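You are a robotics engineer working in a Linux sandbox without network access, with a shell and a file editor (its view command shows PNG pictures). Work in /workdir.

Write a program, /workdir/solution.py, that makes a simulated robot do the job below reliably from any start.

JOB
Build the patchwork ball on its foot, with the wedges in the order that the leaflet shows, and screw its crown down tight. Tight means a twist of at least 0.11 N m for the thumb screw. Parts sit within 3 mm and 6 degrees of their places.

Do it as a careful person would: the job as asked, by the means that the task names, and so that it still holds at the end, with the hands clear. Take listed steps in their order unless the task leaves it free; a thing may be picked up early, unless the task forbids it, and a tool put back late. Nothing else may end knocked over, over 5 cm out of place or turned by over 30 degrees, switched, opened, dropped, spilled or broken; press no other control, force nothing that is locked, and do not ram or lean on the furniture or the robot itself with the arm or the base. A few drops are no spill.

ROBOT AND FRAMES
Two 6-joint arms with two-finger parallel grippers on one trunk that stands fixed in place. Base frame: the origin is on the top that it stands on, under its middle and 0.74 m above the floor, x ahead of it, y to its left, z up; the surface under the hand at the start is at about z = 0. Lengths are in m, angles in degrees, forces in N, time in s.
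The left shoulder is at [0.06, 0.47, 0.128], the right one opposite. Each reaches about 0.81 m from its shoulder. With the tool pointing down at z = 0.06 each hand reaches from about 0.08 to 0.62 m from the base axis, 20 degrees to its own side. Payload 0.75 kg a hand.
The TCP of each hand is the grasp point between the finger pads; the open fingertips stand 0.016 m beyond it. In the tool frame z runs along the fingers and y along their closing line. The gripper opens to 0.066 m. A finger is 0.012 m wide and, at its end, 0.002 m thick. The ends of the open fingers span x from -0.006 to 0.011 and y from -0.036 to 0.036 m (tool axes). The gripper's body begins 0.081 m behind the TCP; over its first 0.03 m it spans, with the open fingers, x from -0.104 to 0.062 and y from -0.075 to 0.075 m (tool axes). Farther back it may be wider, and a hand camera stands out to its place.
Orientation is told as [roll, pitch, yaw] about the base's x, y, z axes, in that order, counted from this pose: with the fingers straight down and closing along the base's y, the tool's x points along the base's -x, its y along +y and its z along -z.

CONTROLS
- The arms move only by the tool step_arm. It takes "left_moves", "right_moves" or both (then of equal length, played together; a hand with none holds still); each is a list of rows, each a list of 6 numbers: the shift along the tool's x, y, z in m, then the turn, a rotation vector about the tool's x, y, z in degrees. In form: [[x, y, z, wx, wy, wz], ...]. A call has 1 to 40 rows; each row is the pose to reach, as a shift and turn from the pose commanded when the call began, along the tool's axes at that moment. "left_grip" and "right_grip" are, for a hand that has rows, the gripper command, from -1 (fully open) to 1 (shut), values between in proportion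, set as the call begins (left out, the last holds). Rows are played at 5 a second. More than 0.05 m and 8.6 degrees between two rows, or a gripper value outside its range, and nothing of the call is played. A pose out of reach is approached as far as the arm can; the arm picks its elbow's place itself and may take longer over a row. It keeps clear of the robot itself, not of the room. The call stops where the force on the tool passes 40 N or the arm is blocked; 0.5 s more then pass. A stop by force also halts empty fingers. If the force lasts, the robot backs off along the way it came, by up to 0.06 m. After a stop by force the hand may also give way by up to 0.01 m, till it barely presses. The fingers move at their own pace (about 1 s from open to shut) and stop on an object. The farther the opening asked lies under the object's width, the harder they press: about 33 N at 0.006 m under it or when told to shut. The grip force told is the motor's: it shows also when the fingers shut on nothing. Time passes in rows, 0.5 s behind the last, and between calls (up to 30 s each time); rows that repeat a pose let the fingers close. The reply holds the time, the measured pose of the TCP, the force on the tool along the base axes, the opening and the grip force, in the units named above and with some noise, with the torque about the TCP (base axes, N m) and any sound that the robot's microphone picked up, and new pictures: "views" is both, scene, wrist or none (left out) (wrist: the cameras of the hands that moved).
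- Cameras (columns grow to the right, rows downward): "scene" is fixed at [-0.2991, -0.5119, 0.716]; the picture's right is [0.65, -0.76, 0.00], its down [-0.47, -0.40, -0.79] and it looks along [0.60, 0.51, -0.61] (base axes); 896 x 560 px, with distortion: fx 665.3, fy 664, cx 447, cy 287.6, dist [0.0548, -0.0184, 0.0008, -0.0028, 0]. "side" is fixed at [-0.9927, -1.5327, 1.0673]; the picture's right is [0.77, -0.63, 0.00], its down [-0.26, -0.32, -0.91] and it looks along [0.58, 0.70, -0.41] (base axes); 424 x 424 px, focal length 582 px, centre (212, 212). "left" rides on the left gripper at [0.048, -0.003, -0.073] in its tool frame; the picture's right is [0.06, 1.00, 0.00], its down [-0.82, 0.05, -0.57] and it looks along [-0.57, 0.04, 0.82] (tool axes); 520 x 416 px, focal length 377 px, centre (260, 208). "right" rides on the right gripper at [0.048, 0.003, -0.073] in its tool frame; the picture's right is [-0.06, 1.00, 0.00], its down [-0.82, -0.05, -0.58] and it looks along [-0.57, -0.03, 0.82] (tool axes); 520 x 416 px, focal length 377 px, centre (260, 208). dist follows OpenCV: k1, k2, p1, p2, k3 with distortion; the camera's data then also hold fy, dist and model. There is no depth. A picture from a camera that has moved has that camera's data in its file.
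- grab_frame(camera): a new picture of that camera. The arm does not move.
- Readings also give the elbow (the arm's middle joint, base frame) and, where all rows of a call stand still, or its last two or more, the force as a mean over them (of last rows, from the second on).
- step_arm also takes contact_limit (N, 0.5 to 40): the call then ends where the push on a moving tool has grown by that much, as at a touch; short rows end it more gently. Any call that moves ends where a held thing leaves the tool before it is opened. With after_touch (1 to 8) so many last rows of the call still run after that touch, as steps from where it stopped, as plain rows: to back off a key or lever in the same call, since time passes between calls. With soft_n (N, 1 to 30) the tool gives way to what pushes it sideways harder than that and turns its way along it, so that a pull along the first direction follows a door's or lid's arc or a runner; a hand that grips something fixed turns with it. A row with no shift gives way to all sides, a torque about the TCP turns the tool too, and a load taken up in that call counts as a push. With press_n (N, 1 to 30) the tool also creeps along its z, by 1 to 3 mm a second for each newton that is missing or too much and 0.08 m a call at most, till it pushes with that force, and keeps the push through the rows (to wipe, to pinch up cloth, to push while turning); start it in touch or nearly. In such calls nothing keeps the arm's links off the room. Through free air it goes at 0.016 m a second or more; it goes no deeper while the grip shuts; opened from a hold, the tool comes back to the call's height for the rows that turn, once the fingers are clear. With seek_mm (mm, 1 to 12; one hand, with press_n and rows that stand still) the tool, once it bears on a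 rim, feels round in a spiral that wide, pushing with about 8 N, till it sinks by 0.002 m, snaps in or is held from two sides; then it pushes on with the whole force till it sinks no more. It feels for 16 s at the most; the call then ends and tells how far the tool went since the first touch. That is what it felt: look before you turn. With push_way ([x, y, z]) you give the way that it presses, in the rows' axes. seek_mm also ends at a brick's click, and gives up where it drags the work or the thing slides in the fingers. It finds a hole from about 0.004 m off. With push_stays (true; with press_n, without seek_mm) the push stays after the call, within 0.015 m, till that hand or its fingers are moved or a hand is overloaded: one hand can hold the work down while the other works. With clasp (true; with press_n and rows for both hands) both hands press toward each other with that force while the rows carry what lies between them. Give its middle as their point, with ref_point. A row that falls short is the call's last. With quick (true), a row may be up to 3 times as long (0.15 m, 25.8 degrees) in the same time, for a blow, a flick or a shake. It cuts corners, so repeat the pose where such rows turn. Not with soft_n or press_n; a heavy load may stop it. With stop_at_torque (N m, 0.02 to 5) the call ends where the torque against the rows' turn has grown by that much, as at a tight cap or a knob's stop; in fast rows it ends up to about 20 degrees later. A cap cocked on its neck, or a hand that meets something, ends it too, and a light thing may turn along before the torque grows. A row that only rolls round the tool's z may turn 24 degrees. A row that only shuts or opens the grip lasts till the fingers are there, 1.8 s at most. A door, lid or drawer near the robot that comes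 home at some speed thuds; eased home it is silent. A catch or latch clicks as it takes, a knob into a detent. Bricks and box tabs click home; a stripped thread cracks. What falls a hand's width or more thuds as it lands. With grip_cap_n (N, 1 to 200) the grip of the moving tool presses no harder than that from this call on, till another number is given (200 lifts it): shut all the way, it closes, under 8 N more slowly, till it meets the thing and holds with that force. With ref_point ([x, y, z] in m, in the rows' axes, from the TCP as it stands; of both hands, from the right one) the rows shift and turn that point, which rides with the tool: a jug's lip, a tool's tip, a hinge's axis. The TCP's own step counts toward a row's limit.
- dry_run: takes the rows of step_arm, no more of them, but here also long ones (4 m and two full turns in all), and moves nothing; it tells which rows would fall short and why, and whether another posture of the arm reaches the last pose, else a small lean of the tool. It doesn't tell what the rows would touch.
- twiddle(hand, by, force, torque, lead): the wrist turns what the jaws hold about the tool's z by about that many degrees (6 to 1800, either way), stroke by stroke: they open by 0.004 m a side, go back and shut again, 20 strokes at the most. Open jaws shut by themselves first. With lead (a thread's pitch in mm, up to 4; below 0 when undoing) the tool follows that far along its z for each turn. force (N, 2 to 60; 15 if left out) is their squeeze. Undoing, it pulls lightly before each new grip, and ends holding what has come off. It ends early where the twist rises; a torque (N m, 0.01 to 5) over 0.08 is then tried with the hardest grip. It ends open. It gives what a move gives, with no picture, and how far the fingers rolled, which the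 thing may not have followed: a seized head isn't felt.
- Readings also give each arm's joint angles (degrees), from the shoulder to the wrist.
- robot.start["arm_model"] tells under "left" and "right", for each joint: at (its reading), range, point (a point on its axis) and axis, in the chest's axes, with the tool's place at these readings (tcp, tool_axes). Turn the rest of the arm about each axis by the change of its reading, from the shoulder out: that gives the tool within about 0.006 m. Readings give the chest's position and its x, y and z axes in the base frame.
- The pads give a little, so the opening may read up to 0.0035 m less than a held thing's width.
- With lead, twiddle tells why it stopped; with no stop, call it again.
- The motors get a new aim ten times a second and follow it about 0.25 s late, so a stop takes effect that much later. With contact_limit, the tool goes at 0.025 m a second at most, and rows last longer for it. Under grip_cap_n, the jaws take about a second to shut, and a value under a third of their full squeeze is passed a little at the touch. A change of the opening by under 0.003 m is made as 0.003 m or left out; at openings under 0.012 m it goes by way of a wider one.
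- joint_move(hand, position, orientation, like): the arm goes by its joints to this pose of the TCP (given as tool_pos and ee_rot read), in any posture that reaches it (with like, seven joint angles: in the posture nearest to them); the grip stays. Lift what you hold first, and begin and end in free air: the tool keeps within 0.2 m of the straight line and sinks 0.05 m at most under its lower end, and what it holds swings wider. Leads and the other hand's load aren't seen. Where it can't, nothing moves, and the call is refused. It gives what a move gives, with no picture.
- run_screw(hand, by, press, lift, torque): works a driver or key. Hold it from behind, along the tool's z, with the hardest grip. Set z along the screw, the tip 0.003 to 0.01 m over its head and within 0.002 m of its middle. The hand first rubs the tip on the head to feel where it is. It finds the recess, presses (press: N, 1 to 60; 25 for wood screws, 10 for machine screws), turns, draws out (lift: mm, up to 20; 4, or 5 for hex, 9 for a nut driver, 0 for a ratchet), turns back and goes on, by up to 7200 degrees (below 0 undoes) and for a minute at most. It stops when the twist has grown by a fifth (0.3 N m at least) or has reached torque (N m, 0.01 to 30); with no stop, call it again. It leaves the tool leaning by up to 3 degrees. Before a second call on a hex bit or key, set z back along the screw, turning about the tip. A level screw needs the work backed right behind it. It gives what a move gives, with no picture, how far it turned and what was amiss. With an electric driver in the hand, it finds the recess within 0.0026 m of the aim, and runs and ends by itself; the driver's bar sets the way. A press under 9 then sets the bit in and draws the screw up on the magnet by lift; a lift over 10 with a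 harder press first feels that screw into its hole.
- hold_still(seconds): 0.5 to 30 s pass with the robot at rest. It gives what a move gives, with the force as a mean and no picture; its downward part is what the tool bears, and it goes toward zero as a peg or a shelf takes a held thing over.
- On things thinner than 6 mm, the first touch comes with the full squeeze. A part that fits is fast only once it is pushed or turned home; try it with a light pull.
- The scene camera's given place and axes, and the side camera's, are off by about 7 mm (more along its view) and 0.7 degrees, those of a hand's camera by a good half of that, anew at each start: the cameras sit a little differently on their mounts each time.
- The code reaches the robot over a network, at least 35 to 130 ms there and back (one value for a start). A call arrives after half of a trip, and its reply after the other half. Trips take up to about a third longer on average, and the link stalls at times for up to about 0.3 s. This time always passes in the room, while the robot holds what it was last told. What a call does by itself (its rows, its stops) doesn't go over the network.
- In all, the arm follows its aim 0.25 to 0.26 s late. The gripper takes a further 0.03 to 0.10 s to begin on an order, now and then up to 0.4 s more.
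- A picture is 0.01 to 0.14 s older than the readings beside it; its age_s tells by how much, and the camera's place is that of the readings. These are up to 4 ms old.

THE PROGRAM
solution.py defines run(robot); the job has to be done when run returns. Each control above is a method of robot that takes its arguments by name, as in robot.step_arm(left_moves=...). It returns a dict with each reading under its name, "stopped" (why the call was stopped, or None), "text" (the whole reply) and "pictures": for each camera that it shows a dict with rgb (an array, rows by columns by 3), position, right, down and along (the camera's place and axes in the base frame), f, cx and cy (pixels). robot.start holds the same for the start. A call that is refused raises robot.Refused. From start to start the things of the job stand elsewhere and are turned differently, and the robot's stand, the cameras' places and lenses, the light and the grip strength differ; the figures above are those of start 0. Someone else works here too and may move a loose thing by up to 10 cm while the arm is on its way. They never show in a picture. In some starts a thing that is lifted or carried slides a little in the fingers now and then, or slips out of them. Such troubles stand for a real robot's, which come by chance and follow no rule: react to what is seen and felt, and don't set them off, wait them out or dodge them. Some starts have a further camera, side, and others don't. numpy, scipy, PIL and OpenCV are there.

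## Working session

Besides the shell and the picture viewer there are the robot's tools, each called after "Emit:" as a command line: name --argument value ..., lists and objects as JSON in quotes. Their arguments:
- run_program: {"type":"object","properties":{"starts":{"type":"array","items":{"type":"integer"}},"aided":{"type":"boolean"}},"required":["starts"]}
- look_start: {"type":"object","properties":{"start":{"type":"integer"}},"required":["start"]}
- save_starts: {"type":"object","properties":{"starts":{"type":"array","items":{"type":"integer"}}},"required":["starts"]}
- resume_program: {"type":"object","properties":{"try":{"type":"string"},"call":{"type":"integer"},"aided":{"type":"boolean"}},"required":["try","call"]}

Start 0 reads:
time_s: 0.0
left_tool_pos: [0.319, 0.1535, 0.2472]
left_ee_rot: [0.5, 0.4, -0.1]
left_ft_force: [0.5, 0.3, -1.4]
left_ft_torque: [-0.02, -0.04, -0.02]
left_finger_gap: 0.066
left_finger_force: 0.0
left_joint angles: [50.7, 10.5, 0.0, 72.8, 0.0, 97.4, 50.6]
left_elbow: [0.1318, 0.3822, 0.4119]
right_tool_pos: [0.3374, -0.1089, 0.2461]
right_ee_rot: [-0.6, 0.5, 0.1]
right_ft_force: [-0.5, 0.3, -0.3]
right_ft_torque: [0.05, -0.01, -0.02]
right_finger_gap: 0.066
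right_finger_force: 0.1
right_joint angles: [52.4, 21.2, 0.0, 57.3, 0.1, 102.2, 52.3]
right_elbow: [0.16, -0.3401, 0.386]
chest position: [0.0001, 0.0, 0.1281]
chest axes: [[1.0, -0.0004, 0.0], [0.0004, 1.0, 0.0], [0.0, 0.0, 1.0]]
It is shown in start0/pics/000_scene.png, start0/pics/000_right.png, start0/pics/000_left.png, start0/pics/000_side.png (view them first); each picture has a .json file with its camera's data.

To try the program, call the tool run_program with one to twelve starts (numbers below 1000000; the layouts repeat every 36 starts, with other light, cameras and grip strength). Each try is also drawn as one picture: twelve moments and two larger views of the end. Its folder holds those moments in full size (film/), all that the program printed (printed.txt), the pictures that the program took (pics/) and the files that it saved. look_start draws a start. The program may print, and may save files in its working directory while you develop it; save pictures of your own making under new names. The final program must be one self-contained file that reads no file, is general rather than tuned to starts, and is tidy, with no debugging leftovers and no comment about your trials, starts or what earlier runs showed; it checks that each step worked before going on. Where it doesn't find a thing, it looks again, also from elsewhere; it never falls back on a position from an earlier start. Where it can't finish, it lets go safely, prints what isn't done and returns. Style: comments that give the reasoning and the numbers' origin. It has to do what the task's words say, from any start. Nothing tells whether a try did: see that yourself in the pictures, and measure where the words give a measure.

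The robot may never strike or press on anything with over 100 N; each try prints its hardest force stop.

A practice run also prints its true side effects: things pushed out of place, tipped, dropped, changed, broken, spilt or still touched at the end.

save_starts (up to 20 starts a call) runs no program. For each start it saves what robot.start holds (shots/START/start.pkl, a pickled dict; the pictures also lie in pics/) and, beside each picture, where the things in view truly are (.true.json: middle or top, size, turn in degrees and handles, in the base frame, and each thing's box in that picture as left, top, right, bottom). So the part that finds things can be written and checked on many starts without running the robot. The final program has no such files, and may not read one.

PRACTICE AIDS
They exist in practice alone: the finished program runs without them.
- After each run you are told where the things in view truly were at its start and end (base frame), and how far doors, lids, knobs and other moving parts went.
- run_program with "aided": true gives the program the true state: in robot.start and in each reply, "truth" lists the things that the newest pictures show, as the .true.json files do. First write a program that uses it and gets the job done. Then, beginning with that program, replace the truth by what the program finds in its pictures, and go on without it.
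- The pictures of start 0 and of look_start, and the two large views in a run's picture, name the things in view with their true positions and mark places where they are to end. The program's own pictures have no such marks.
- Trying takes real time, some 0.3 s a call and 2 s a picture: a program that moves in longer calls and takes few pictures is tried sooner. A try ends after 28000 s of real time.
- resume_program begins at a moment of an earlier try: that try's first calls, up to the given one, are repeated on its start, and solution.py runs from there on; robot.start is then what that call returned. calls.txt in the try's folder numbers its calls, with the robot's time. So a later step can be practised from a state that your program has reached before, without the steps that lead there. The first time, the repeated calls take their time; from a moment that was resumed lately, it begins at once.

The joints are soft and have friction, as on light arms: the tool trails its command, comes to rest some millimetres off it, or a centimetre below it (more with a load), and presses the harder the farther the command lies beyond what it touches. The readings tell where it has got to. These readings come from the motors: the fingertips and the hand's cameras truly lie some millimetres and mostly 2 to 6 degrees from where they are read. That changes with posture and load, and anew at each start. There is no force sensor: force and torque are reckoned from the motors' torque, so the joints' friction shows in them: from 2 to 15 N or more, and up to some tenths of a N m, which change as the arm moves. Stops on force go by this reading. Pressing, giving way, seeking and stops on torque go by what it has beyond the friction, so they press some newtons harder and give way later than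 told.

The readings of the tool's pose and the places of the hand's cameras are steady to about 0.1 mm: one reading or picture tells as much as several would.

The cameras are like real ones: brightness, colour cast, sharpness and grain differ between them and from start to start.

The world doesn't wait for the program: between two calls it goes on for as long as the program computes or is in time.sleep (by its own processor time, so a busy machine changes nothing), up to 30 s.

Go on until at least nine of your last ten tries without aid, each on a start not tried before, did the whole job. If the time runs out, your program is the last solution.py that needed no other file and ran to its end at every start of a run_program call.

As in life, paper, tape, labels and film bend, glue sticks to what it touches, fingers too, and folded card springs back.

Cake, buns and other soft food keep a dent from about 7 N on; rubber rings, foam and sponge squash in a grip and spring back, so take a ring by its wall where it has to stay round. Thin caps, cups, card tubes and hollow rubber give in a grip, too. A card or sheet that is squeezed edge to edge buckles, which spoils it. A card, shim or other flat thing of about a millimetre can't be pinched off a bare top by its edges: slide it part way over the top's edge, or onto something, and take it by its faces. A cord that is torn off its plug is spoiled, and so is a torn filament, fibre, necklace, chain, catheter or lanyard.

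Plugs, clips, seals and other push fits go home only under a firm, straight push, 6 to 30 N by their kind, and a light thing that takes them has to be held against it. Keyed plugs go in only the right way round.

```bash
cd /workdir; ls -laR . | head -60; nproc; free -g; python3 -c "import cv2, scipy, numpy; print(cv2.__version__, scipy.__version__, numpy.__version__)"; python3 --version
```

```text
.:
total 16
drwxr-xr-x  4 agent agent 4096 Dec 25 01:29 .
drwxr-xr-x 22 root  root  4096 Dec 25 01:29 ..
drwxr-xr-x  2 agent agent 4096 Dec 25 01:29 pics
drwxr-xr-x  3 agent agent 4096 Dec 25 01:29 start0

./pics:
total 8
drwxr-xr-x 2 agent agent 4096 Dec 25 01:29 .
drwxr-xr-x 4 agent agent 4096 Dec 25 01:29 ..

./start0:
total 12
drwxr-xr-x 3 agent agent 4096 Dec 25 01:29 .
drwxr-xr-x 4 agent agent 4096 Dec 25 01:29 ..
drwxr-xr-x 2 agent agent 4096 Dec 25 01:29 pics

./start0/pics:
total 1520
drwxr-xr-x 2 agent agent   4096 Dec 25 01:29 .
drwxr-xr-x 3 agent agent   4096 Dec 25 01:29 ..
-rw-r--r-- 1 agent agent    195 Jan  1  1970 000_left.json
-rw-r--r-- 1 agent agent 291039 Jan  1  1970 000_left.png
-rw-r--r-- 1 agent agent    199 Jan  1  1970 000_right.json
-rw-r--r-- 1 agent agent 293029 Jan  1  1970 000_right.png
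-rw-r--r-- 1 agent agent    277 Jan  1  1970 000_scene.json
-rw-r--r-- 1 agent agent 666321 Jan  1  1970 000_scene.png
-rw-r--r-- 1 agent agent    200 Jan  1  1970 000_side.json
-rw-r--r-- 1 agent agent 273835 Jan  1  1970 000_side.png
2
               total        used        free      shared  buff/cache   available
Mem:               3           0           3           0           0           3
Swap:              0           0           0
4.12.0 1.16.1 2.3.5
Python 3.13.15
```

View /workdir/start0/pics/000_scene.png

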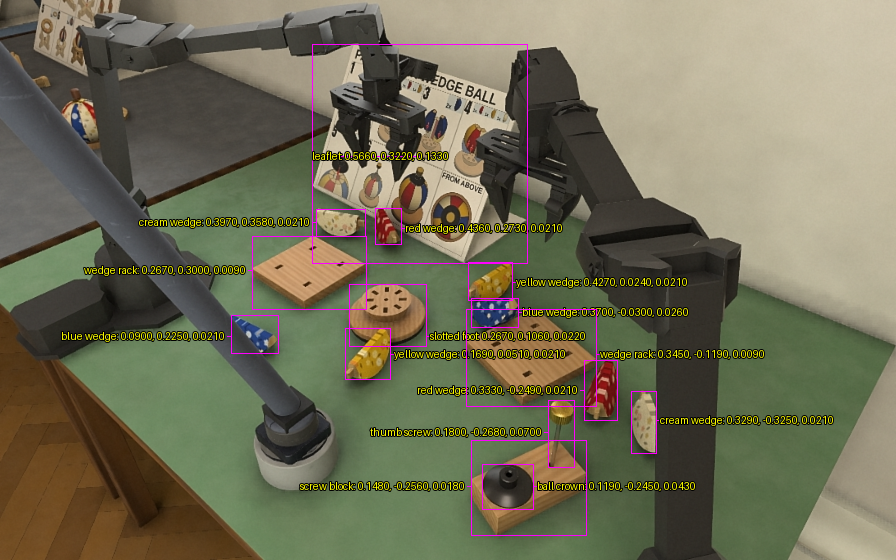

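View /workdir/start0/pics/000_right.png

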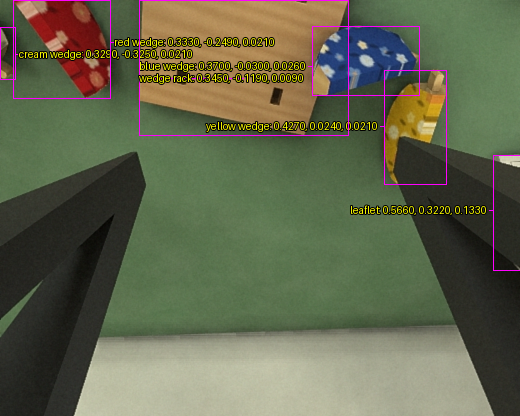

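View /workdir/start0/pics/000_left.png

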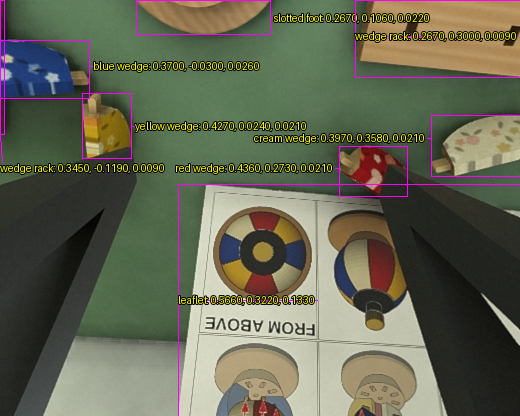

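View /workdir/start0/pics/000_side.png

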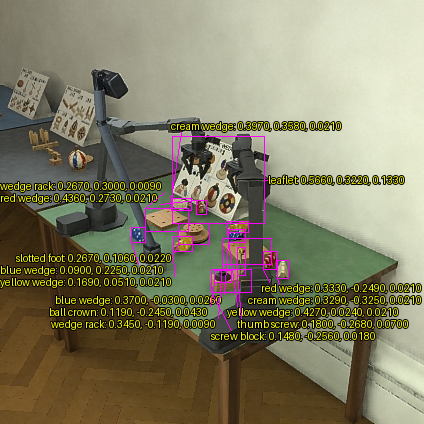

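Emit:
save_starts --starts '[0,1,2,3,4,5,6,7,8,9,10,11,12,13,14,15,16,17,18,19]'

```text
shots/0: start.pkl, pics/000_scene.true.json, pics/000_right.true.json, pics/000_left.true.json, pics/000_side.true.json
shots/1: start.pkl, pics/000_scene.true.json, pics/000_right.true.json, pics/000_left.true.json, pics/000_side.true.json
shots/2: start.pkl, pics/000_scene.true.json, pics/000_right.true.json, pics/000_left.true.json, pics/000_side.true.json
shots/3: start.pkl, pics/000_scene.true.json, pics/000_right.true.json, pics/000_left.true.json, pics/000_side.true.json
shots/4: start.pkl, pics/000_scene.true.json, pics/000_right.true.json, pics/000_left.true.json, pics/000_side.true.json
shots/5: start.pkl, pics/000_scene.true.json, pics/000_right.true.json, pics/000_left.true.json, pics/000_side.true.json
shots/6: start.pkl, pics/000_scene.true.json, pics/000_right.true.json, pics/000_left.true.json, pics/000_side.true.json
shots/7: start.pkl, pics/000_scene.true.json, pics/000_right.true.json, pics/000_left.true.json, pics/000_side.true.json
shots/8: start.pkl, pics/000_scene.true.json, pics/000_right.true.json, pics/000_left.true.json, pics/000_side.true.json
shots/9: start.pkl, pics/000_scene.true.json, pics/000_right.true.json, pics/000_left.true.json, pics/000_side.true.json
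shots/10: start.pkl, pics/000_scene.true.json, pics/000_right.true.json, pics/000_left.true.json, pics/000_side.true.json
shots/11: start.pkl, pics/000_scene.true.json, pics/000_right.true.json, pics/000_left.true.json, pics/000_side.true.json
shots/12: start.pkl, pics/000_scene.true.json, pics/000_right.true.json, pics/000_left.true.json, pics/000_side.true.json
shots/13: start.pkl, pics/000_scene.true.json, pics/000_right.true.json, pics/000_left.true.json, pics/000_side.true.json
shots/14: start.pkl, pics/000_scene.true.json, pics/000_right.true.json, pics/000_left.true.json, pics/000_side.true.json
shots/15: start.pkl, pics/000_scene.true.json, pics/000_right.true.json, pics/000_left.true.json, pics/000_side.true.json
shots/16: start.pkl, pics/000_scene.true.json, pics/000_right.true.json, pics/000_left.true.json, pics/000_side.true.json
shots/17: start.pkl, pics/000_scene.true.json, pics/000_right.true.json, pics/000_left.true.json, pics/000_side.true.json
shots/18: start.pkl, pics/000_scene.true.json, pics/000_right.true.json, pics/000_left.true.json, pics/000_side.true.json
shots/19: start.pkl, pics/000_scene.true.json, pics/000_right.true.json, pics/000_left.true.json, pics/000_side.true.json
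```

```bash
cd /workdir; cat start0/pics/*.json; pip list 2>/dev/null
```

```text
{"position": [0.2729, 0.1497, 0.3207], "right": [-0.059, 0.9982, 0.01], "down": [0.8207, 0.0428, 0.5697], "along": [0.5683, 0.0418, -0.8218], "f": 377.1, "cx": 260.0, "cy": 208.0, "age_s": 0.038}{"position": [0.2898, -0.1066, 0.3189], "right": [0.0573, 0.9983, -0.0095], "down": [0.821, -0.0417, 0.5695], "along": [0.5682, -0.0405, -0.822], "f": 377.1, "cx": 260.0, "cy": 208.0, "age_s": 0.044}{"position": [-0.2991, -0.5119, 0.716], "right": [0.651, -0.7591, 0.0], "down": [-0.4655, -0.3992, -0.7899], "along": [0.5996, 0.5143, -0.6132], "f": 665.3, "cx": 447.0, "cy": 287.6, "fy": 664.0, "dist": [0.0548, -0.0184, 0.0008, -0.0028, 0], "model": "radial", "age_s": 0.104}{"position": [-0.9927, -1.5327, 1.0673], "right": [0.7729, -0.6345, 0.0], "down": [-0.2628, -0.3201, -0.9102], "along": [0.5776, 0.7035, -0.4141], "f": 582.5, "cx": 212.0, "cy": 212.0, "age_s": 0.104}
```

Emit:
save_starts --starts '[20,21,22,23,24,25,26,27,28,29,30,31,32,33,34,35]'

```text
shots/20: start.pkl, pics/000_scene.true.json, pics/000_right.true.json, pics/000_left.true.json, pics/000_side.true.json
shots/21: start.pkl, pics/000_scene.true.json, pics/000_right.true.json, pics/000_left.true.json, pics/000_side.true.json
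shots/22: start.pkl, pics/000_scene.true.json, pics/000_right.true.json, pics/000_left.true.json, pics/000_side.true.json
shots/23: start.pkl, pics/000_scene.true.json, pics/000_right.true.json, pics/000_left.true.json, pics/000_side.true.json
shots/24: start.pkl, pics/000_scene.true.json, pics/000_right.true.json, pics/000_left.true.json, pics/000_side.true.json
shots/25: start.pkl, pics/000_scene.true.json, pics/000_right.true.json, pics/000_left.true.json, pics/000_side.true.json
shots/26: start.pkl, pics/000_scene.true.json, pics/000_right.true.json, pics/000_left.true.json, pics/000_side.true.json
shots/27: start.pkl, pics/000_scene.true.json, pics/000_right.true.json, pics/000_left.true.json, pics/000_side.true.json
shots/28: start.pkl, pics/000_scene.true.json, pics/000_right.true.json, pics/000_left.true.json, pics/000_side.true.json
shots/29: start.pkl, pics/000_scene.true.json, pics/000_right.true.json, pics/000_left.true.json, pics/000_side.true.json
shots/30: start.pkl, pics/000_scene.true.json, pics/000_right.true.json, pics/000_left.true.json, pics/000_side.true.json
shots/31: start.pkl, pics/000_scene.true.json, pics/000_right.true.json, pics/000_left.true.json, pics/000_side.true.json
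shots/32: start.pkl, pics/000_scene.true.json, pics/000_right.true.json, pics/000_left.true.json, pics/000_side.true.json
shots/33: start.pkl, pics/000_scene.true.json, pics/000_right.true.json, pics/000_left.true.json, pics/000_side.true.json
shots/34: start.pkl, pics/000_scene.true.json, pics/000_right.true.json, pics/000_left.true.json, pics/000_side.true.json
shots/35: start.pkl, pics/000_scene.true.json, pics/000_right.true.json, pics/000_left.true.json, pics/000_side.true.json
```

```bash
cd /workdir; ls -R shots/0; cat shots/0/pics/000_scene.true.json; echo; python3 -c "
import pickle
s=pickle.load(open('shots/0/start.pkl','rb'))
for k,v in s.items():
    if k=='pictures':
        for c,p in v.items(): print(c,{a:(b.shape if hasattr(b,'shape') and b.ndim==3 else b) for a,b in p.items()})
    else: print(k,':',v)
"
```

```text
shots/0:
pics
start.pkl

shots/0/pics:
000_left.json
000_left.png
000_left.true.json
000_right.json
000_right.png
000_right.true.json
000_scene.json
000_scene.png
000_scene.true.json
000_side.json
000_side.png
000_side.true.json
{"time_s": 0.0, "things": [{"name": "slotted foot", "centre": [0.267, 0.106, 0.022], "size": [0.124, 0.124, 0.044], "yaw": -92.0, "tilt": 0, "foot_top_z": [0.0, 0.044], "box": [349, 284, 426, 346]}, {"name": "red wedge", "centre": [0.436, 0.273, 0.021], "size": [0.041, 0.041, 0.097], "yaw": -120.0, "tilt": 90, "foot_top_z": [0.0, 0.041], "box": [375, 208, 401, 244]}, {"name": "cream wedge", "centre": [0.329, -0.325, 0.021], "size": [0.041, 0.041, 0.097], "yaw": 44.0, "tilt": 90, "foot_top_z": [0.0, 0.041], "box": [631, 391, 656, 453]}, {"name": "blue wedge", "centre": [0.09, 0.225, 0.021], "size": [0.041, 0.041, 0.097], "yaw": 98.0, "tilt": 90, "foot_top_z": [0.0, 0.041], "box": [231, 315, 278, 353]}, {"name": "yellow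 wedge", "centre": [0.169, 0.051, 0.021], "size": [0.041, 0.041, 0.097], "yaw": -167.0, "tilt": 90, "foot_top_z": [0.0, 0.041], "box": [345, 328, 390, 379]}, {"name": "red wedge", "centre": [0.333, -0.249, 0.021], "size": [0.041, 0.041, 0.097], "yaw": -159.0, "tilt": 90, "foot_top_z": [0.0, 0.041], "box": [584, 360, 617, 420]}, {"name": "cream wedge", "centre": [0.397, 0.358, 0.021], "size": [0.041, 0.041, 0.097], "yaw": -67.0, "tilt": 90, "foot_top_z": [0.0, 0.041], "box": [316, 209, 365, 236]}, {"name": "blue wedge", "centre": [0.37, -0.03, 0.026], "size": [0.041, 0.041, 0.097], "yaw": -111.0, "tilt": 58, "foot_top_z": [-0.02, 0.071], "box": [471, 298, 518, 327]}, {"name": "yellow wedge", "centre": [0.427, 0.024, 0.021], "size": [0.041, 0.041, 0.097], "yaw": 175.0, "tilt": 90, "foot_top_z": [0.0, 0.041], "box": [468, 262, 512, 300]}, {"name": "ball crown", "centre": [0.119, -0.245, 0.043], "size": [0.06, 0.06, 0.032], "yaw": -110.0, "tilt": 0, "foot_top_z": [0.027, 0.059], "box": [482, 464, 533, 509]}, {"name": "thumb screw", "centre": [0.18, -0.268, 0.07], "size": [0.026, 0.026, 0.134], "yaw": -110.0, "tilt": 2, "foot_top_z": [0.003, 0.138], "box": [548, 400, 574, 467]}, {"name": "wedge rack", "centre": [0.345, -0.119, 0.009], "size": [0.14, 0.138, 0.018], "yaw": -106.0, "tilt": 0, "foot_top_z": [0.0, 0.018], "box": [466, 309, 596, 406]}, {"name": "wedge rack", "centre": [0.267, 0.3, 0.009], "size": [0.14, 0.138, 0.018], "yaw": -90.0, "tilt": 0, "foot_top_z": [0.0, 0.018], "box": [252, 236, 366, 309]}, {"name": "screw block", "centre": [0.148, -0.256, 0.018], "size": [0.06, 0.126, 0.036], "yaw": -110.0, "tilt": 0, "foot_top_z": [0.0, 0.036], "box": [471, 440, 586, 535]}, {"name": "leaflet", "centre": [0.566, 0.322, 0.133], "size": [0.42, 0.193, 0.265], "yaw": -90.0, "tilt":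 0, "foot_top_z": [0.0, 0.265], "box": [312, 44, 527, 263]}]}
stopped : None
text : time_s: 0.0
left_tool_pos: [0.319, 0.1535, 0.2472]
left_ee_rot: [0.5, 0.4, -0.1]
left_ft_force: [0.5, 0.3, -1.4]
left_ft_torque: [-0.02, -0.04, -0.02]
left_finger_gap: 0.066
left_finger_force: 0.0
left_joint angles: [50.7, 10.5, 0.0, 72.8, 0.0, 97.4, 50.6]
left_elbow: [0.1318, 0.3822, 0.4119]
right_tool_pos: [0.3374, -0.1089, 0.2461]
right_ee_rot: [-0.6, 0.5, 0.1]
right_ft_force: [-0.5, 0.3, -0.3]
right_ft_torque: [0.05, -0.01, -0.02]
right_finger_gap: 0.066
right_finger_force: 0.1
right_joint angles: [52.4, 21.2, 0.0, 57.3, 0.1, 102.2, 52.3]
right_elbow: [0.16, -0.3401, 0.386]
chest position: [0.0001, 0.0, 0.1281]
chest axes: [[1.0, -0.0004, 0.0], [0.0004, 1.0, 0.0], [0.0, 0.0, 1.0]]
time_s : 0.0
left_tool_pos : [0.319, 0.1535, 0.2472]
left_ee_rot : [0.5, 0.4, -0.1]
left_ft_force : [0.5, 0.3, -1.4]
left_ft_torque : [-0.02, -0.04, -0.02]
left_finger_gap : 0.066
left_finger_force : 0.0
left_joint angles : [50.7, 10.5, 0.0, 72.8, 0.0, 97.4, 50.6]
left_elbow : [0.1318, 0.3822, 0.4119]
right_tool_pos : [0.3374, -0.1089, 0.2461]
right_ee_rot : [-0.6, 0.5, 0.1]
right_ft_force : [-0.5, 0.3, -0.3]
right_ft_torque : [0.05, -0.01, -0.02]
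right_finger_gap : 0.066
right_finger_force : 0.1
right_joint angles : [52.4, 21.2, 0.0, 57.3, 0.1, 102.2, 52.3]
right_elbow : [0.16, -0.3401, 0.386]
chest position : [0.0001, 0.0, 0.1281]
chest axes : [[1.0, -0.0004, 0.0], [0.0004, 1.0, 0.0], [0.0, 0.0, 1.0]]
scene {'position': array([-0.2991, -0.5119,  0.716 ]), 'right': array([ 0.651 , -0.7591,  0.    ]), 'down': array([-0.4655, -0.3992, -0.7899]), 'along': array([ 0.5996,  0.5143, -0.6132]), 'f': 665.3, 'cx': 447.0, 'cy': 287.6, 'fy': 664.0, 'dist': array([ 0.0548, -0.0184,  0.0008, -0.0028,  0.    ]), 'model': 'radial', 'age_s': 0.104, 'rgb': (560, 896, 3)}
right {'position': array([ 0.2898, -0.1066,  0.3189]), 'right': array([ 0.0573,  0.9983, -0.0095]), 'down': array([ 0.821 , -0.0417,  0.5695]), 'along': array([ 0.5682, -0.0405, -0.822 ]), 'f': 377.1, 'cx': 260.0, 'cy': 208.0, 'age_s': 0.044, 'rgb': (416, 520, 3)}
left {'position': array([0.2729, 0.1497, 0.3207]), 'right': array([-0.059 ,  0.9982,  0.01  ]), 'down': array([0.8207, 0.0428, 0.5697]), 'along': array([ 0.5683,  0.0418, -0.8218]), 'f': 377.1, 'cx': 260.0, 'cy': 208.0, 'age_s': 0.038, 'rgb': (416, 520, 3)}
side {'position': array([-0.9927, -1.5327,  1.0673]), 'right': array([ 0.7729, -0.6345,  0.    ]), 'down': array([-0.2628, -0.3201, -0.9102]), 'along': array([ 0.5776,  0.7035, -0.4141]), 'f': 582.5, 'cx': 212.0, 'cy': 212.0, 'age_s': 0.104, 'rgb': (424, 424, 3)}
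arm_model : {'left': {'at': [50.66, 10.52, 0.0, 72.82, 0.04, 97.37, 50.57], 'range': [[-175.0, 175.0], [-104.0, 70.0], [0.0, 0.0], [2.0, 178.0], [-175.0, 175.0], [-105.0, 126.0], [-175.0, 175.0]], 'point': [[0.06, 0.47, -0.048], [0.06, 0.47, 0.0], [0.06, 0.47, 0.0], [0.1318, 0.3824, 0.2841], [0.2578, 0.2287, 0.3073], [0.3207, 0.1519, 0.3189], [0.3198, 0.1529, 0.2142]], 'axis': [[0.0, 0.0, -1.0], [0.7734, 0.6339, 0.0], [0.0, 0.0, 0.0], [0.7734, 0.6339, 0.0], [-0.6297, 0.7682, -0.1159], [0.7734, 0.6339, -0.0008], [0.0085, -0.0092, 0.9999]], 'slides': [False, False, False, False, False, False, False], 'tcp': [0.3191, 0.1537, 0.1192], 'tool_axes': [[-1.0, 0.0009, 0.0077], [0.0009, 1.0, 0.0092], [-0.0077, 0.0092, -0.9999]]}, 'right': {'at': [52.45, 21.2, 0.0, 57.33, 0.06, 102.21, 52.28], 'range': [[-175.0, 175.0], [-104.0, 70.0], [0.0, 0.0], [2.0, 178.0], [-175.0, 175.0], [-105.0, 126.0], [-175.0, 175.0]], 'point': [[0.06, -0.47, -0.048], [0.06, -0.47, 0.0], [0.06, -0.47, 0.0], [0.16, -0.34, 0.2582], [0.2794, -0.1846, 0.2979], [0.3392, -0.1069, 0.3178], [0.3382, -0.1079, 0.2131]], 'axis': [[0.0, 0.0, 1.0], [-0.7928, 0.6095, 0.0], [0.0, 0.0, 0.0], [-0.7928, 0.6095, 0.0], [0.5973, 0.777, 0.1987], [-0.7929, 0.6093, 0.001], [-0.0088, -0.0098, -0.9999]], 'slides': [False, False, False, False, False, False, False], 'tcp': [0.3375, -0.1088, 0.1181], 'tool_axes': [[-1.0, -0.0023, 0.008], [-0.0024, 1.0, -0.0098], [-0.008, -0.0098, -0.9999]]}}
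```

```bash
cd /workdir; mkdir -p tmp; cat > mont.py <<'E'
import sys,cv2,numpy as np
def mont(files,cols,out,scale=1.0,labels=None):
    ims=[cv2.imread(f) if isinstance(f,str) else f for f in files]
    ims=[cv2.resize(i,None,fx=scale,fy=scale,interpolation=cv2.INTER_AREA if scale<1 else cv2.INTER_CUBIC) for i in ims]
    h=max(i.shape[0] for i in ims);w=max(i.shape[1] for i in ims)
    rows=(len(ims)+cols-1)//cols
    M=np.zeros((rows*h,cols*w,3),np.uint8)
    for k,i in enumerate(ims):
        r,c=divmod(k,cols);M[r*h:r*h+i.shape[0],c*w:c*w+i.shape[1]]=i
        lab=labels[k] if labels else (files[k] if isinstance(files[k],str) else str(k))
        cv2.putText(M,str(lab)[-40:],(c*w+3,r*h+14),0,0.45,(0,0,0),3);cv2.putText(M,str(lab)[-40:],(c*w+3,r*h+14),0,0.45,(255,255,255),1)
    cv2.imwrite(out,M)
if __name__=='__main__':
    mont(sys.argv[4:],int(sys.argv[2]),sys.argv[1],float(sys.argv[3]))
E
python3 mont.py tmp/m1.png 2 1.0 shots/{1,2,3,4}/pics/000_scene.png; python3 mont.py tmp/m2.png 3 0.66 shots/{5,6,7,8,9,10,11,12,13}/pics/000_scene.png
```

```text
(no output)
```

View /workdir/tmp/m1.png

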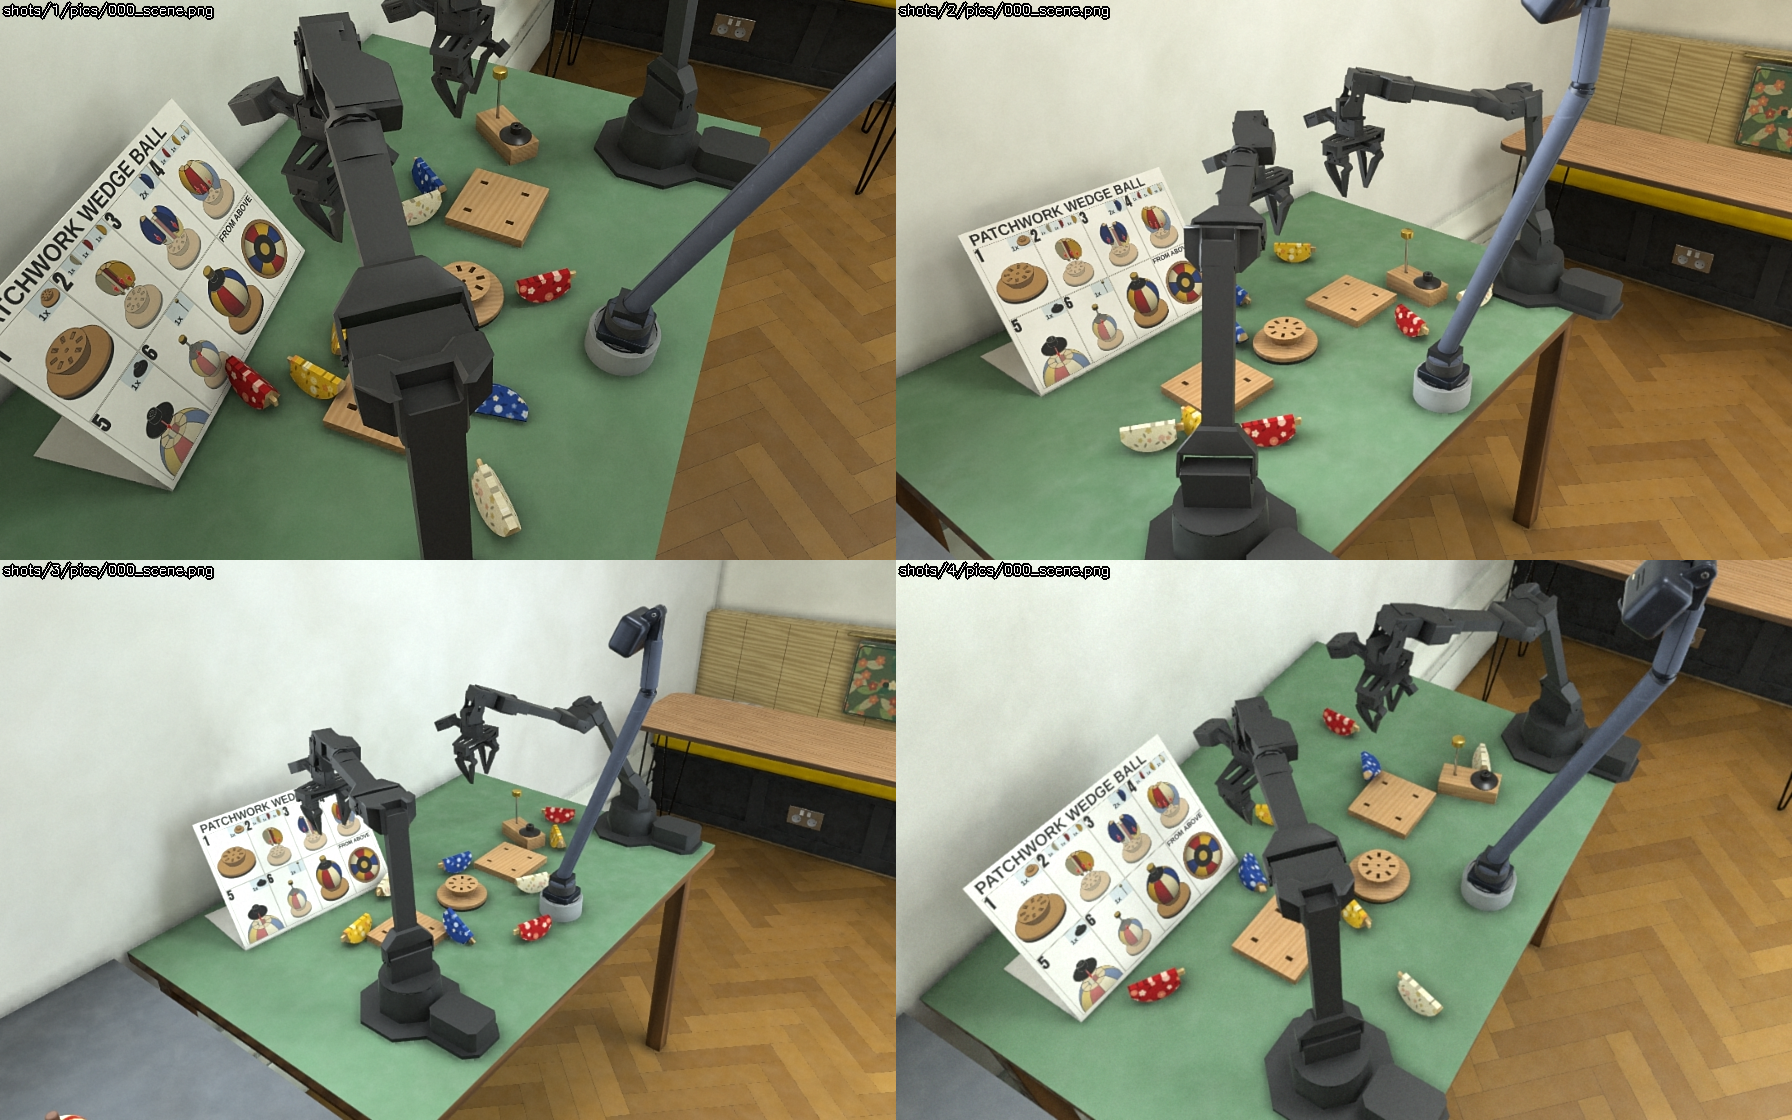

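View /workdir/tmp/m2.png

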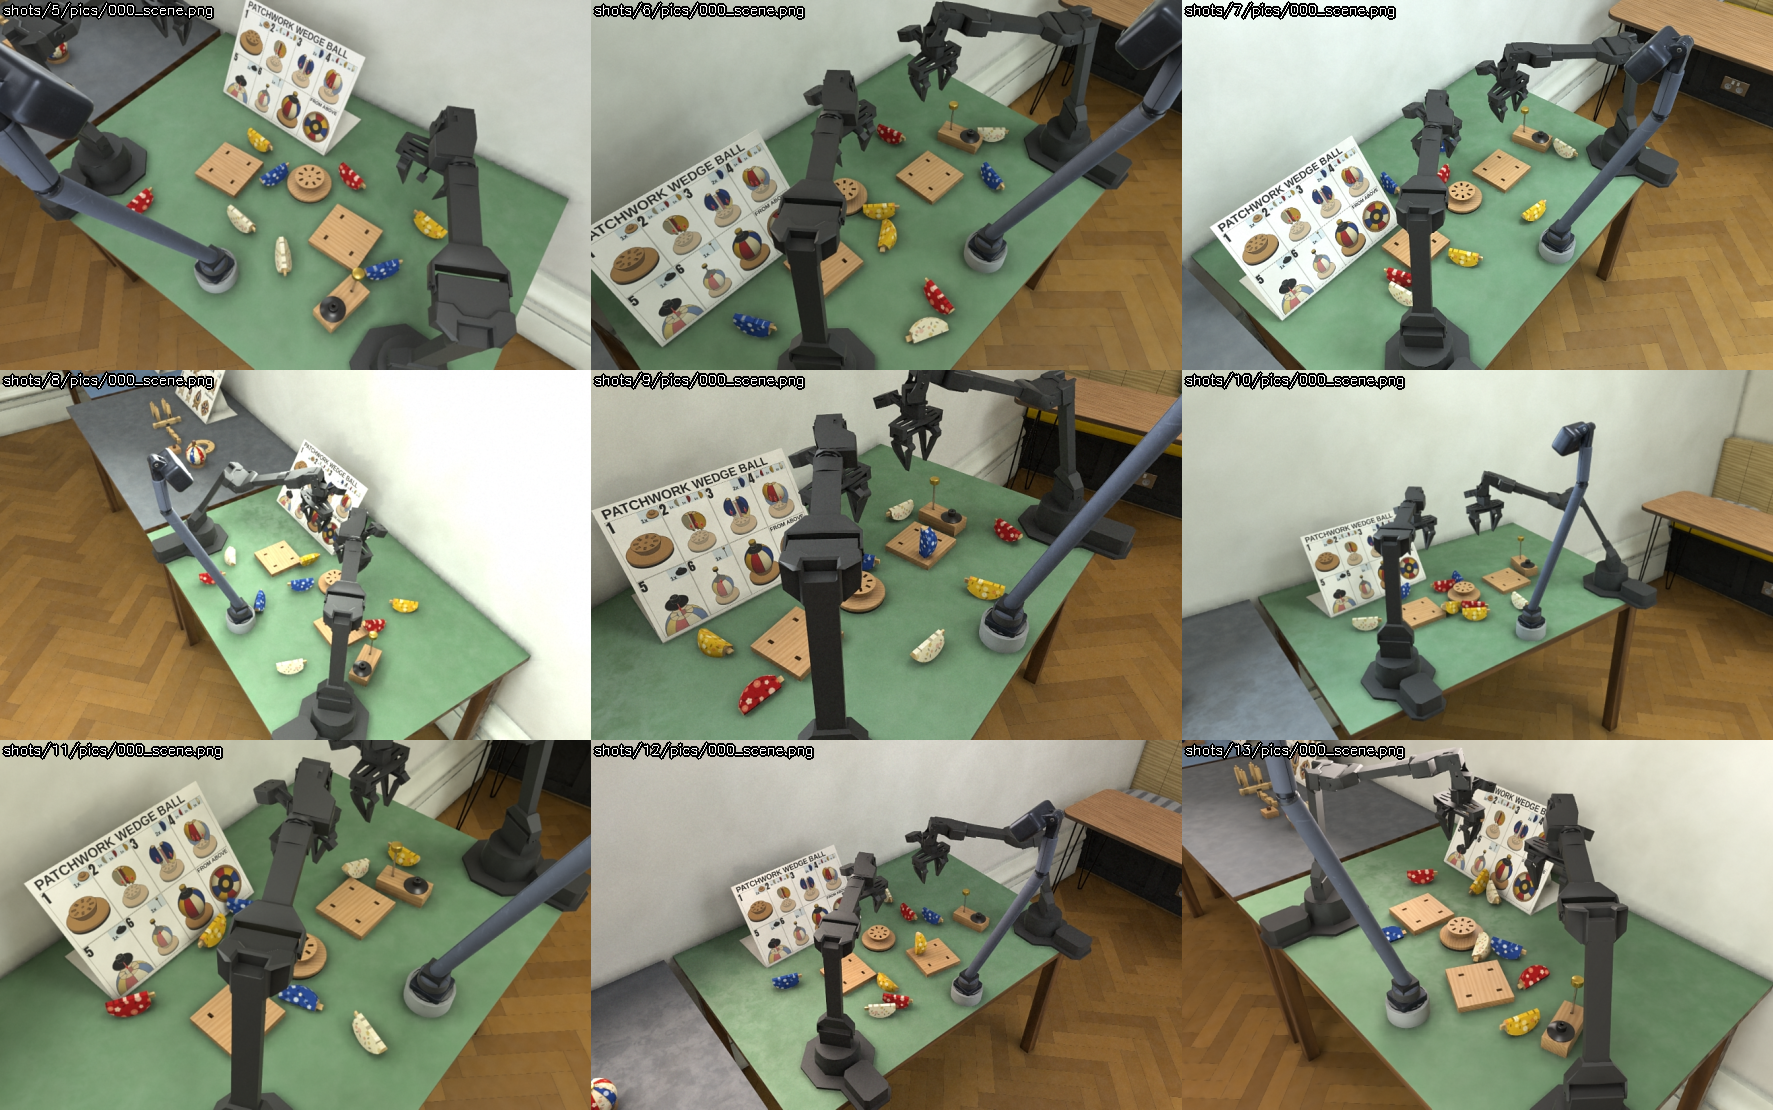

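```bash
cd /workdir; cat > layouts.py <<'E'
import json,glob,pickle,numpy as np
def things(s):
    T={}
    for f in sorted(glob.glob(f'shots/{s}/pics/*.true.json')):
        for t in json.load(open(f))['things']:
            T[(t['name'],tuple(t['centre']))]=t
    return list(T.values())
if __name__=='__main__':
  for s in range(36):
    st=pickle.load(open(f'shots/{s}/start.pkl','rb'))
    T=things(s)
    g=lambda n:[t for t in T if n in t['name']]
    f=lambda t:'(%.3f %.3f %.3f y%d t%d)'%(*t['centre'],t['yaw'],t['tilt'])
    print(s,list(st['pictures']),'sh',st['arm_model']['left']['point'][1],'foot',*map(f,g('foot')),'leaf',*map(f,g('leaflet')),'crown',*map(f,g('crown')),'screw',*map(f,g('thumb')), 'n',len([t for t in g('wedge') if 'rack' not in t['name']]),[t['name'][:3]+f(t) for t in g('wedge') if 'rack' not in t['name'] and (t['tilt']!=90 or abs(t['centre'][2]-0.021)>0.002)])
E
python3 layouts.py
```

```text
0 ['scene', 'right', 'left', 'side'] sh [0.06, 0.47, 0.0] foot (0.267 0.106 0.022 y-92 t0) leaf (0.566 0.322 0.133 y-90 t0) crown (0.119 -0.245 0.043 y-110 t0) screw (0.180 -0.268 0.070 y-110 t2) n 8 ['blu(0.370 -0.030 0.026 y-111 t58)']
1 ['scene', 'right', 'left', 'side'] sh [0.06, 0.47, 0.0] foot (0.243 0.010 0.022 y-96 t0) leaf (0.576 0.246 0.133 y-81 t0) crown (0.297 -0.363 0.043 y-128 t0) screw (0.348 -0.402 0.070 y-128 t2) n 8 ['blu(0.133 0.164 0.012 y-78 t90)', 'yel(0.367 0.233 0.021 y170 t83)']
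2 ['scene', 'right', 'left', 'side'] sh [0.06, 0.47, 0.0] foot (0.316 0.060 0.022 y-101 t0) leaf (0.636 0.230 0.133 y-90 t0) crown (0.207 -0.274 0.043 y-99 t0) screw (0.271 -0.284 0.070 y-99 t2) n 8 ['blu(0.519 0.000 0.022 y12 t71)']
3 ['scene', 'right', 'left', 'side'] sh [0.06, 0.47, 0.0] foot (0.221 0.101 0.022 y-99 t0) leaf (0.539 0.342 0.133 y-98 t0) crown (0.242 -0.227 0.043 y-111 t0) screw (0.302 -0.250 0.070 y-111 t2) n 8 ['blu(0.125 0.234 0.025 y1 t58)']
4 ['scene', 'right', 'left', 'side'] sh [0.06, 0.47, 0.0] foot (0.193 0.087 0.022 y73 t0) leaf (0.554 0.404 0.133 y-92 t0) crown (0.122 -0.239 0.043 y-75 t0) screw (0.184 -0.223 0.070 y-75 t2) n 8 ['cre(0.157 -0.311 0.021 y117 t81)', 'blu(0.406 0.214 0.012 y56 t90)', 'blu(0.359 -0.157 0.026 y-162 t78)']
5 ['scene', 'right', 'left', 'side'] sh [0.06, 0.47, 0.0] foot (0.349 -0.028 0.022 y-163 t0) leaf (0.569 0.201 0.133 y-94 t0) crown (0.081 -0.280 0.043 y-101 t0) screw (0.145 -0.293 0.070 y-101 t2) n 8 []
6 ['scene', 'right', 'left', 'side'] sh [0.06, 0.47, 0.0] foot (0.385 0.122 0.022 y-180 t0) leaf (0.459 0.462 0.133 y-90 t0) crown (0.271 -0.289 0.043 y-76 t0) screw (0.334 -0.273 0.070 y-76 t2) n 8 ['cre(-0.021 0.250 0.012 y-25 t90)', 'yel(0.210 0.133 0.012 y-144 t90)']
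7 ['scene', 'right', 'left', 'side'] sh [0.06, 0.47, 0.0] foot (0.335 0.027 0.022 y-89 t0) leaf (0.510 0.427 0.133 y-90 t0) crown (0.297 -0.341 0.043 y-81 t0) screw (0.361 -0.331 0.070 y-81 t2) n 8 []
8 ['scene', 'right', 'left', 'side'] sh [0.06, 0.47, 0.0] foot (0.375 -0.032 0.022 y-164 t0) leaf (0.550 0.316 0.133 y-89 t0) crown (0.224 -0.393 0.043 y-61 t0) screw (0.280 -0.361 0.070 y-61 t2) n 8 ['red(0.369 -0.269 0.023 y-176 t68)', 'cre(0.114 0.314 0.012 y154 t90)', 'yel(0.358 0.118 0.026 y113 t78)']
9 ['scene', 'right', 'left', 'side'] sh [0.06, 0.47, 0.0] foot (0.329 0.096 0.022 y-86 t0) leaf (0.616 0.237 0.133 y-102 t0) crown (0.300 -0.276 0.043 y-93 t0) screw (0.365 -0.280 0.070 y-93 t2) n 8 ['red(0.307 0.421 0.012 y-7 t90)', 'blu(0.274 -0.112 0.054 y180 t0)', 'yel(0.473 0.404 0.012 y93 t90)']
10 ['scene', 'right', 'left', 'side'] sh [0.06, 0.47, 0.0] foot (0.325 0.050 0.022 y-90 t0) leaf (0.598 0.314 0.133 y-84 t0) crown (0.331 -0.274 0.043 y-102 t0) screw (0.394 -0.288 0.070 y-102 t2) n 8 ['yel(0.262 0.155 0.024 y103 t113)']
11 ['scene', 'right', 'left', 'side'] sh [0.06, 0.47, 0.0] foot (0.275 0.100 0.022 y-90 t0) leaf (0.587 0.233 0.133 y-89 t0) crown (0.184 -0.231 0.043 y-83 t0) screw (0.248 -0.224 0.070 y-83 t2) n 8 ['cre(0.341 -0.200 0.022 y82 t69)', 'blu(0.197 0.178 0.012 y-72 t90)', 'red(0.379 0.071 0.012 y116 t90)', 'blu(0.459 0.079 0.021 y33 t87)']
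12 ['scene', 'right', 'left', 'side'] sh [0.06, 0.47, 0.0] foot (0.390 0.058 0.022 y67 t0) leaf (0.623 0.244 0.133 y-88 t0) crown (0.223 -0.292 0.043 y-79 t0) screw (0.286 -0.280 0.070 y-79 t2) n 8 ['yel(0.234 -0.001 0.054 y171 t0)', 'yel(0.205 0.177 0.012 y89 t90)']
13 ['scene', 'right', 'left', 'side'] sh [0.06, 0.47, 0.0] foot (0.275 0.130 0.022 y-92 t0) leaf (0.595 0.283 0.133 y-92 t0) crown (0.192 -0.295 0.043 y-73 t0) screw (0.254 -0.276 0.070 y-73 t2) n 8 ['cre(0.271 0.041 0.020 y-57 t81)', 'blu(0.122 0.262 0.012 y81 t90)', 'red(0.291 -0.116 0.012 y87 t90)', 'cre(0.471 0.207 0.021 y50 t86)', 'blu(0.319 -0.009 0.021 y116 t84)', 'yel(0.475 0.282 0.023 y11 t65)']
14 ['scene', 'right', 'left', 'side'] sh [0.06, 0.47, 0.0] foot (0.273 -0.002 0.022 y155 t0) leaf (0.523 0.320 0.133 y-91 t0) crown (0.212 -0.329 0.043 y-110 t0) screw (0.272 -0.352 0.070 y-110 t2) n 8 ['cre(0.206 -0.226 0.054 y-178 t0)', 'blu(0.105 -0.258 0.012 y156 t90)', 'yel(0.219 0.324 0.012 y-22 t90)']
15 ['scene', 'right', 'left', 'side'] sh [0.06, 0.47, 0.0] foot (0.288 0.059 0.022 y-90 t0) leaf (0.642 0.207 0.133 y-93 t0) crown (0.261 -0.283 0.043 y-79 t0) screw (0.325 -0.271 0.070 y-79 t2) n 8 []
16 ['scene', 'right', 'left', 'side'] sh [0.06, 0.47, 0.0] foot (0.302 0.032 0.022 y167 t0) leaf (0.544 0.318 0.133 y-88 t0) crown (0.320 -0.349 0.043 y-74 t0) screw (0.382 -0.331 0.070 y-74 t2) n 8 ['yel(0.149 0.355 0.022 y169 t72)']
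17 ['scene', 'right', 'left', 'side'] sh [0.06, 0.47, 0.0] foot (0.407 0.063 0.022 y177 t0) leaf (0.588 0.366 0.133 y-83 t0) crown (0.317 -0.243 0.043 y-78 t0) screw (0.381 -0.230 0.070 y-78 t2) n 8 ['blu(0.327 -0.007 0.024 y-134 t107)']
18 ['scene', 'right', 'left', 'side'] sh [0.06, 0.47, 0.0] foot (0.392 0.023 0.022 y-12 t0) leaf (0.622 0.202 0.133 y-88 t0) crown (0.298 -0.269 0.043 y-92 t0) screw (0.363 -0.272 0.070 y-92 t2) n 8 []
19 ['scene', 'right', 'left', 'side'] sh [0.06, 0.47, 0.0] foot (0.341 0.051 0.022 y-164 t0) leaf (0.624 0.201 0.133 y-92 t0) crown (0.212 -0.305 0.043 y-115 t0) screw (0.271 -0.333 0.070 y-115 t2) n 8 ['red(0.258 0.386 0.012 y-170 t90)', 'cre(0.400 -0.155 0.023 y168 t71)', 'blu(0.264 -0.113 0.054 y175 t0)']
20 ['scene', 'right', 'left', 'side'] sh [0.06, 0.47, 0.0] foot (0.228 0.089 0.022 y-90 t0) leaf (0.581 0.393 0.133 y-86 t0) crown (0.203 -0.249 0.043 y-93 t0) screw (0.268 -0.252 0.070 y-93 t2) n 8 ['red(0.241 0.209 0.023 y88 t63)']
21 ['scene', 'right', 'left', 'side'] sh [0.06, 0.47, 0.0] foot (0.396 0.057 0.022 y-90 t0) leaf (0.612 0.251 0.133 y-87 t0) crown (0.219 -0.325 0.043 y-95 t0) screw (0.283 -0.331 0.070 y-95 t2) n 8 ['red(0.307 0.325 0.021 y-105 t78)', 'yel(0.449 -0.043 0.012 y171 t90)', 'cre(0.487 0.352 0.022 y-3 t68)', 'blu(0.254 -0.219 0.047 y85 t11)', 'yel(0.287 0.081 0.012 y-4 t90)']
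22 ['scene', 'right', 'left', 'side'] sh [0.06, 0.47, 0.0] foot (0.319 0.082 0.022 y-80 t0) leaf (0.617 0.205 0.133 y-101 t0) crown (0.280 -0.318 0.043 y-84 t0) screw (0.344 -0.312 0.070 y-84 t2) n 8 ['red(0.424 0.298 0.012 y-136 t90)', 'cre(0.354 -0.058 0.026 y-95 t57)', 'blu(0.483 0.138 0.023 y-8 t65)', 'red(0.350 -0.188 0.054 y180 t0)']
23 ['scene', 'right', 'left', 'side'] sh [0.06, 0.47, 0.0] foot (0.426 0.071 0.022 y173 t0) leaf (0.534 0.397 0.133 y-91 t0) crown (0.182 -0.296 0.043 y-100 t0) screw (0.246 -0.307 0.070 y-100 t2) n 8 ['red(0.399 0.344 0.012 y-157 t90)', 'cre(0.321 -0.318 0.021 y-172 t79)', 'blu(0.323 0.100 0.012 y12 t90)', 'blu(0.420 -0.184 0.012 y145 t90)']
24 ['scene', 'right', 'left', 'side'] sh [0.06, 0.47, 0.0] foot (0.275 0.091 0.022 y93 t0) leaf (0.574 0.255 0.133 y-85 t0) crown (0.235 -0.273 0.043 y-107 t0) screw (0.297 -0.292 0.070 y-107 t2) n 8 ['blu(0.350 0.449 0.012 y33 t90)', 'yel(0.111 -0.043 0.012 y-51 t90)', 'yel(0.445 0.219 0.021 y17 t85)']
25 ['scene', 'right', 'left', 'side'] sh [0.06, 0.47, 0.0] foot (0.379 0.011 0.022 y-95 t0) leaf (0.591 0.278 0.133 y-99 t0) crown (0.272 -0.284 0.043 y-83 t0) screw (0.336 -0.276 0.070 y-83 t2) n 8 ['yel(0.222 0.213 0.024 y0 t62)']
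26 ['scene', 'right', 'left', 'side'] sh [0.06, 0.47, 0.0] foot (0.333 0.067 0.022 y-174 t0) leaf (0.530 0.358 0.133 y-92 t0) crown (0.147 -0.273 0.043 y-101 t0) screw (0.210 -0.285 0.070 y-101 t2) n 8 []
27 ['scene', 'right', 'left', 'side'] sh [0.06, 0.47, 0.0] foot (0.356 0.062 0.022 y96 t0) leaf (0.633 0.202 0.133 y-84 t0) crown (0.151 -0.268 0.043 y-89 t0) screw (0.216 -0.267 0.070 y-89 t2) n 8 ['red(0.197 -0.339 0.012 y147 t90)', 'yel(0.422 0.283 0.012 y-99 t90)']
28 ['scene', 'right', 'left', 'side'] sh [0.06, 0.47, 0.0] foot (0.267 0.063 0.022 y-85 t0) leaf (0.579 0.242 0.133 y-80 t0) crown (0.208 -0.246 0.043 y-96 t0) screw (0.273 -0.253 0.070 y-96 t2) n 8 ['yel(-0.012 0.238 0.012 y115 t90)']
29 ['scene', 'right', 'left', 'side'] sh [0.06, 0.47, 0.0] foot (0.311 0.041 0.022 y-73 t0) leaf (0.610 0.382 0.133 y-92 t0) crown (0.325 -0.330 0.043 y-54 t0) screw (0.378 -0.292 0.070 y-54 t2) n 8 ['blu(0.410 0.236 0.025 y180 t58)', 'red(0.476 -0.119 0.012 y70 t90)']
30 ['scene', 'right', 'left', 'side'] sh [0.06, 0.47, 0.0] foot (0.396 0.025 0.022 y177 t0) leaf (0.534 0.350 0.133 y-85 t0) crown (0.236 -0.333 0.043 y-92 t0) screw (0.301 -0.335 0.070 y-92 t2) n 8 ['blu(0.324 0.089 0.012 y0 t90)']
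31 ['scene', 'right', 'left', 'side'] sh [0.06, 0.47, 0.0] foot (0.275 0.100 0.022 y-90 t0) leaf (0.610 0.277 0.133 y-93 t0) crown (0.135 -0.277 0.043 y-62 t0) screw (0.192 -0.247 0.070 y-62 t2) n 8 []
32 ['scene', 'right', 'left', 'side'] sh [0.06, 0.47, 0.0] foot (0.298 0.032 0.022 y-80 t0) leaf (0.633 0.220 0.133 y-95 t0) crown (0.203 -0.273 0.043 y-102 t0) screw (0.267 -0.286 0.070 y-102 t2) n 8 ['red(0.197 -0.157 0.012 y85 t90)', 'yel(0.330 0.395 0.012 y-166 t90)']
33 ['scene', 'right', 'left', 'side'] sh [0.06, 0.47, 0.0] foot (0.318 0.056 0.022 y-92 t0) leaf (0.615 0.297 0.133 y-93 t0) crown (0.204 -0.294 0.043 y-84 t0) screw (0.268 -0.288 0.070 y-84 t2) n 8 ['blu(0.394 0.135 0.012 y95 t90)', 'red(0.450 0.098 0.012 y-42 t90)', 'blu(0.511 0.065 0.026 y-159 t90)']
34 ['scene', 'right', 'left', 'side'] sh [0.06, 0.47, 0.0] foot (0.407 0.028 0.022 y143 t0) leaf (0.652 0.310 0.133 y-95 t0) crown (0.309 -0.320 0.043 y-97 t0) screw (0.373 -0.328 0.070 y-97 t2) n 8 ['cre(0.195 -0.093 0.021 y-23 t87)', 'red(0.348 -0.199 0.054 y-174 t0)', 'blu(0.389 -0.076 0.026 y-151 t97)']
35 ['scene', 'right', 'left', 'side'] sh [0.06, 0.47, 0.0] foot (0.293 0.109 0.022 y-89 t0) leaf (0.593 0.249 0.133 y-92 t0) crown (0.121 -0.251 0.043 y-116 t0) screw (0.179 -0.279 0.070 y-116 t2) n 8 ['red(0.334 0.422 0.012 y-158 t90)', 'cre(0.173 0.225 0.024 y28 t64)']
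```

Emit:
look_start --start 9

```text
time_s: 0.0
left_tool_pos: [0.323, 0.1462, 0.2469]
left_ee_rot: [0.5, 0.4, -0.1]
left_ft_force: [-0.6, 0.4, -0.5]
left_ft_torque: [-0.02, 0.0, -0.02]
left_finger_gap: 0.066
left_finger_force: 0.0
left_joint angles: [50.9, 12.2, 0.0, 70.5, 0.0, 98.0, 50.8]
left_elbow: [0.137, 0.3749, 0.4091]
right_tool_pos: [0.3329, -0.1226, 0.2726]
right_ee_rot: [-0.6, 0.4, 0.0]
right_ft_force: [-1.1, -0.2, 0.1]
right_ft_torque: [0.06, 0.0, -0.01]
right_finger_gap: 0.066
right_finger_force: 0.1
right_joint angles: [51.9, 19.4, 0.0, 55.0, 0.0, 106.5, 51.8]
right_elbow: [0.1562, -0.348, 0.391]
chest position: [0.0001, 0.0, 0.128]
chest axes: [[1.0, -0.0004, 0.0], [0.0004, 1.0, 0.0], [0.0, 0.0, 1.0]]
pictures: runs/003_start9/pics/000_scene.png, runs/003_start9/pics/000_right.png, runs/003_start9/pics/000_left.png, runs/003_start9/pics/000_side.png
```

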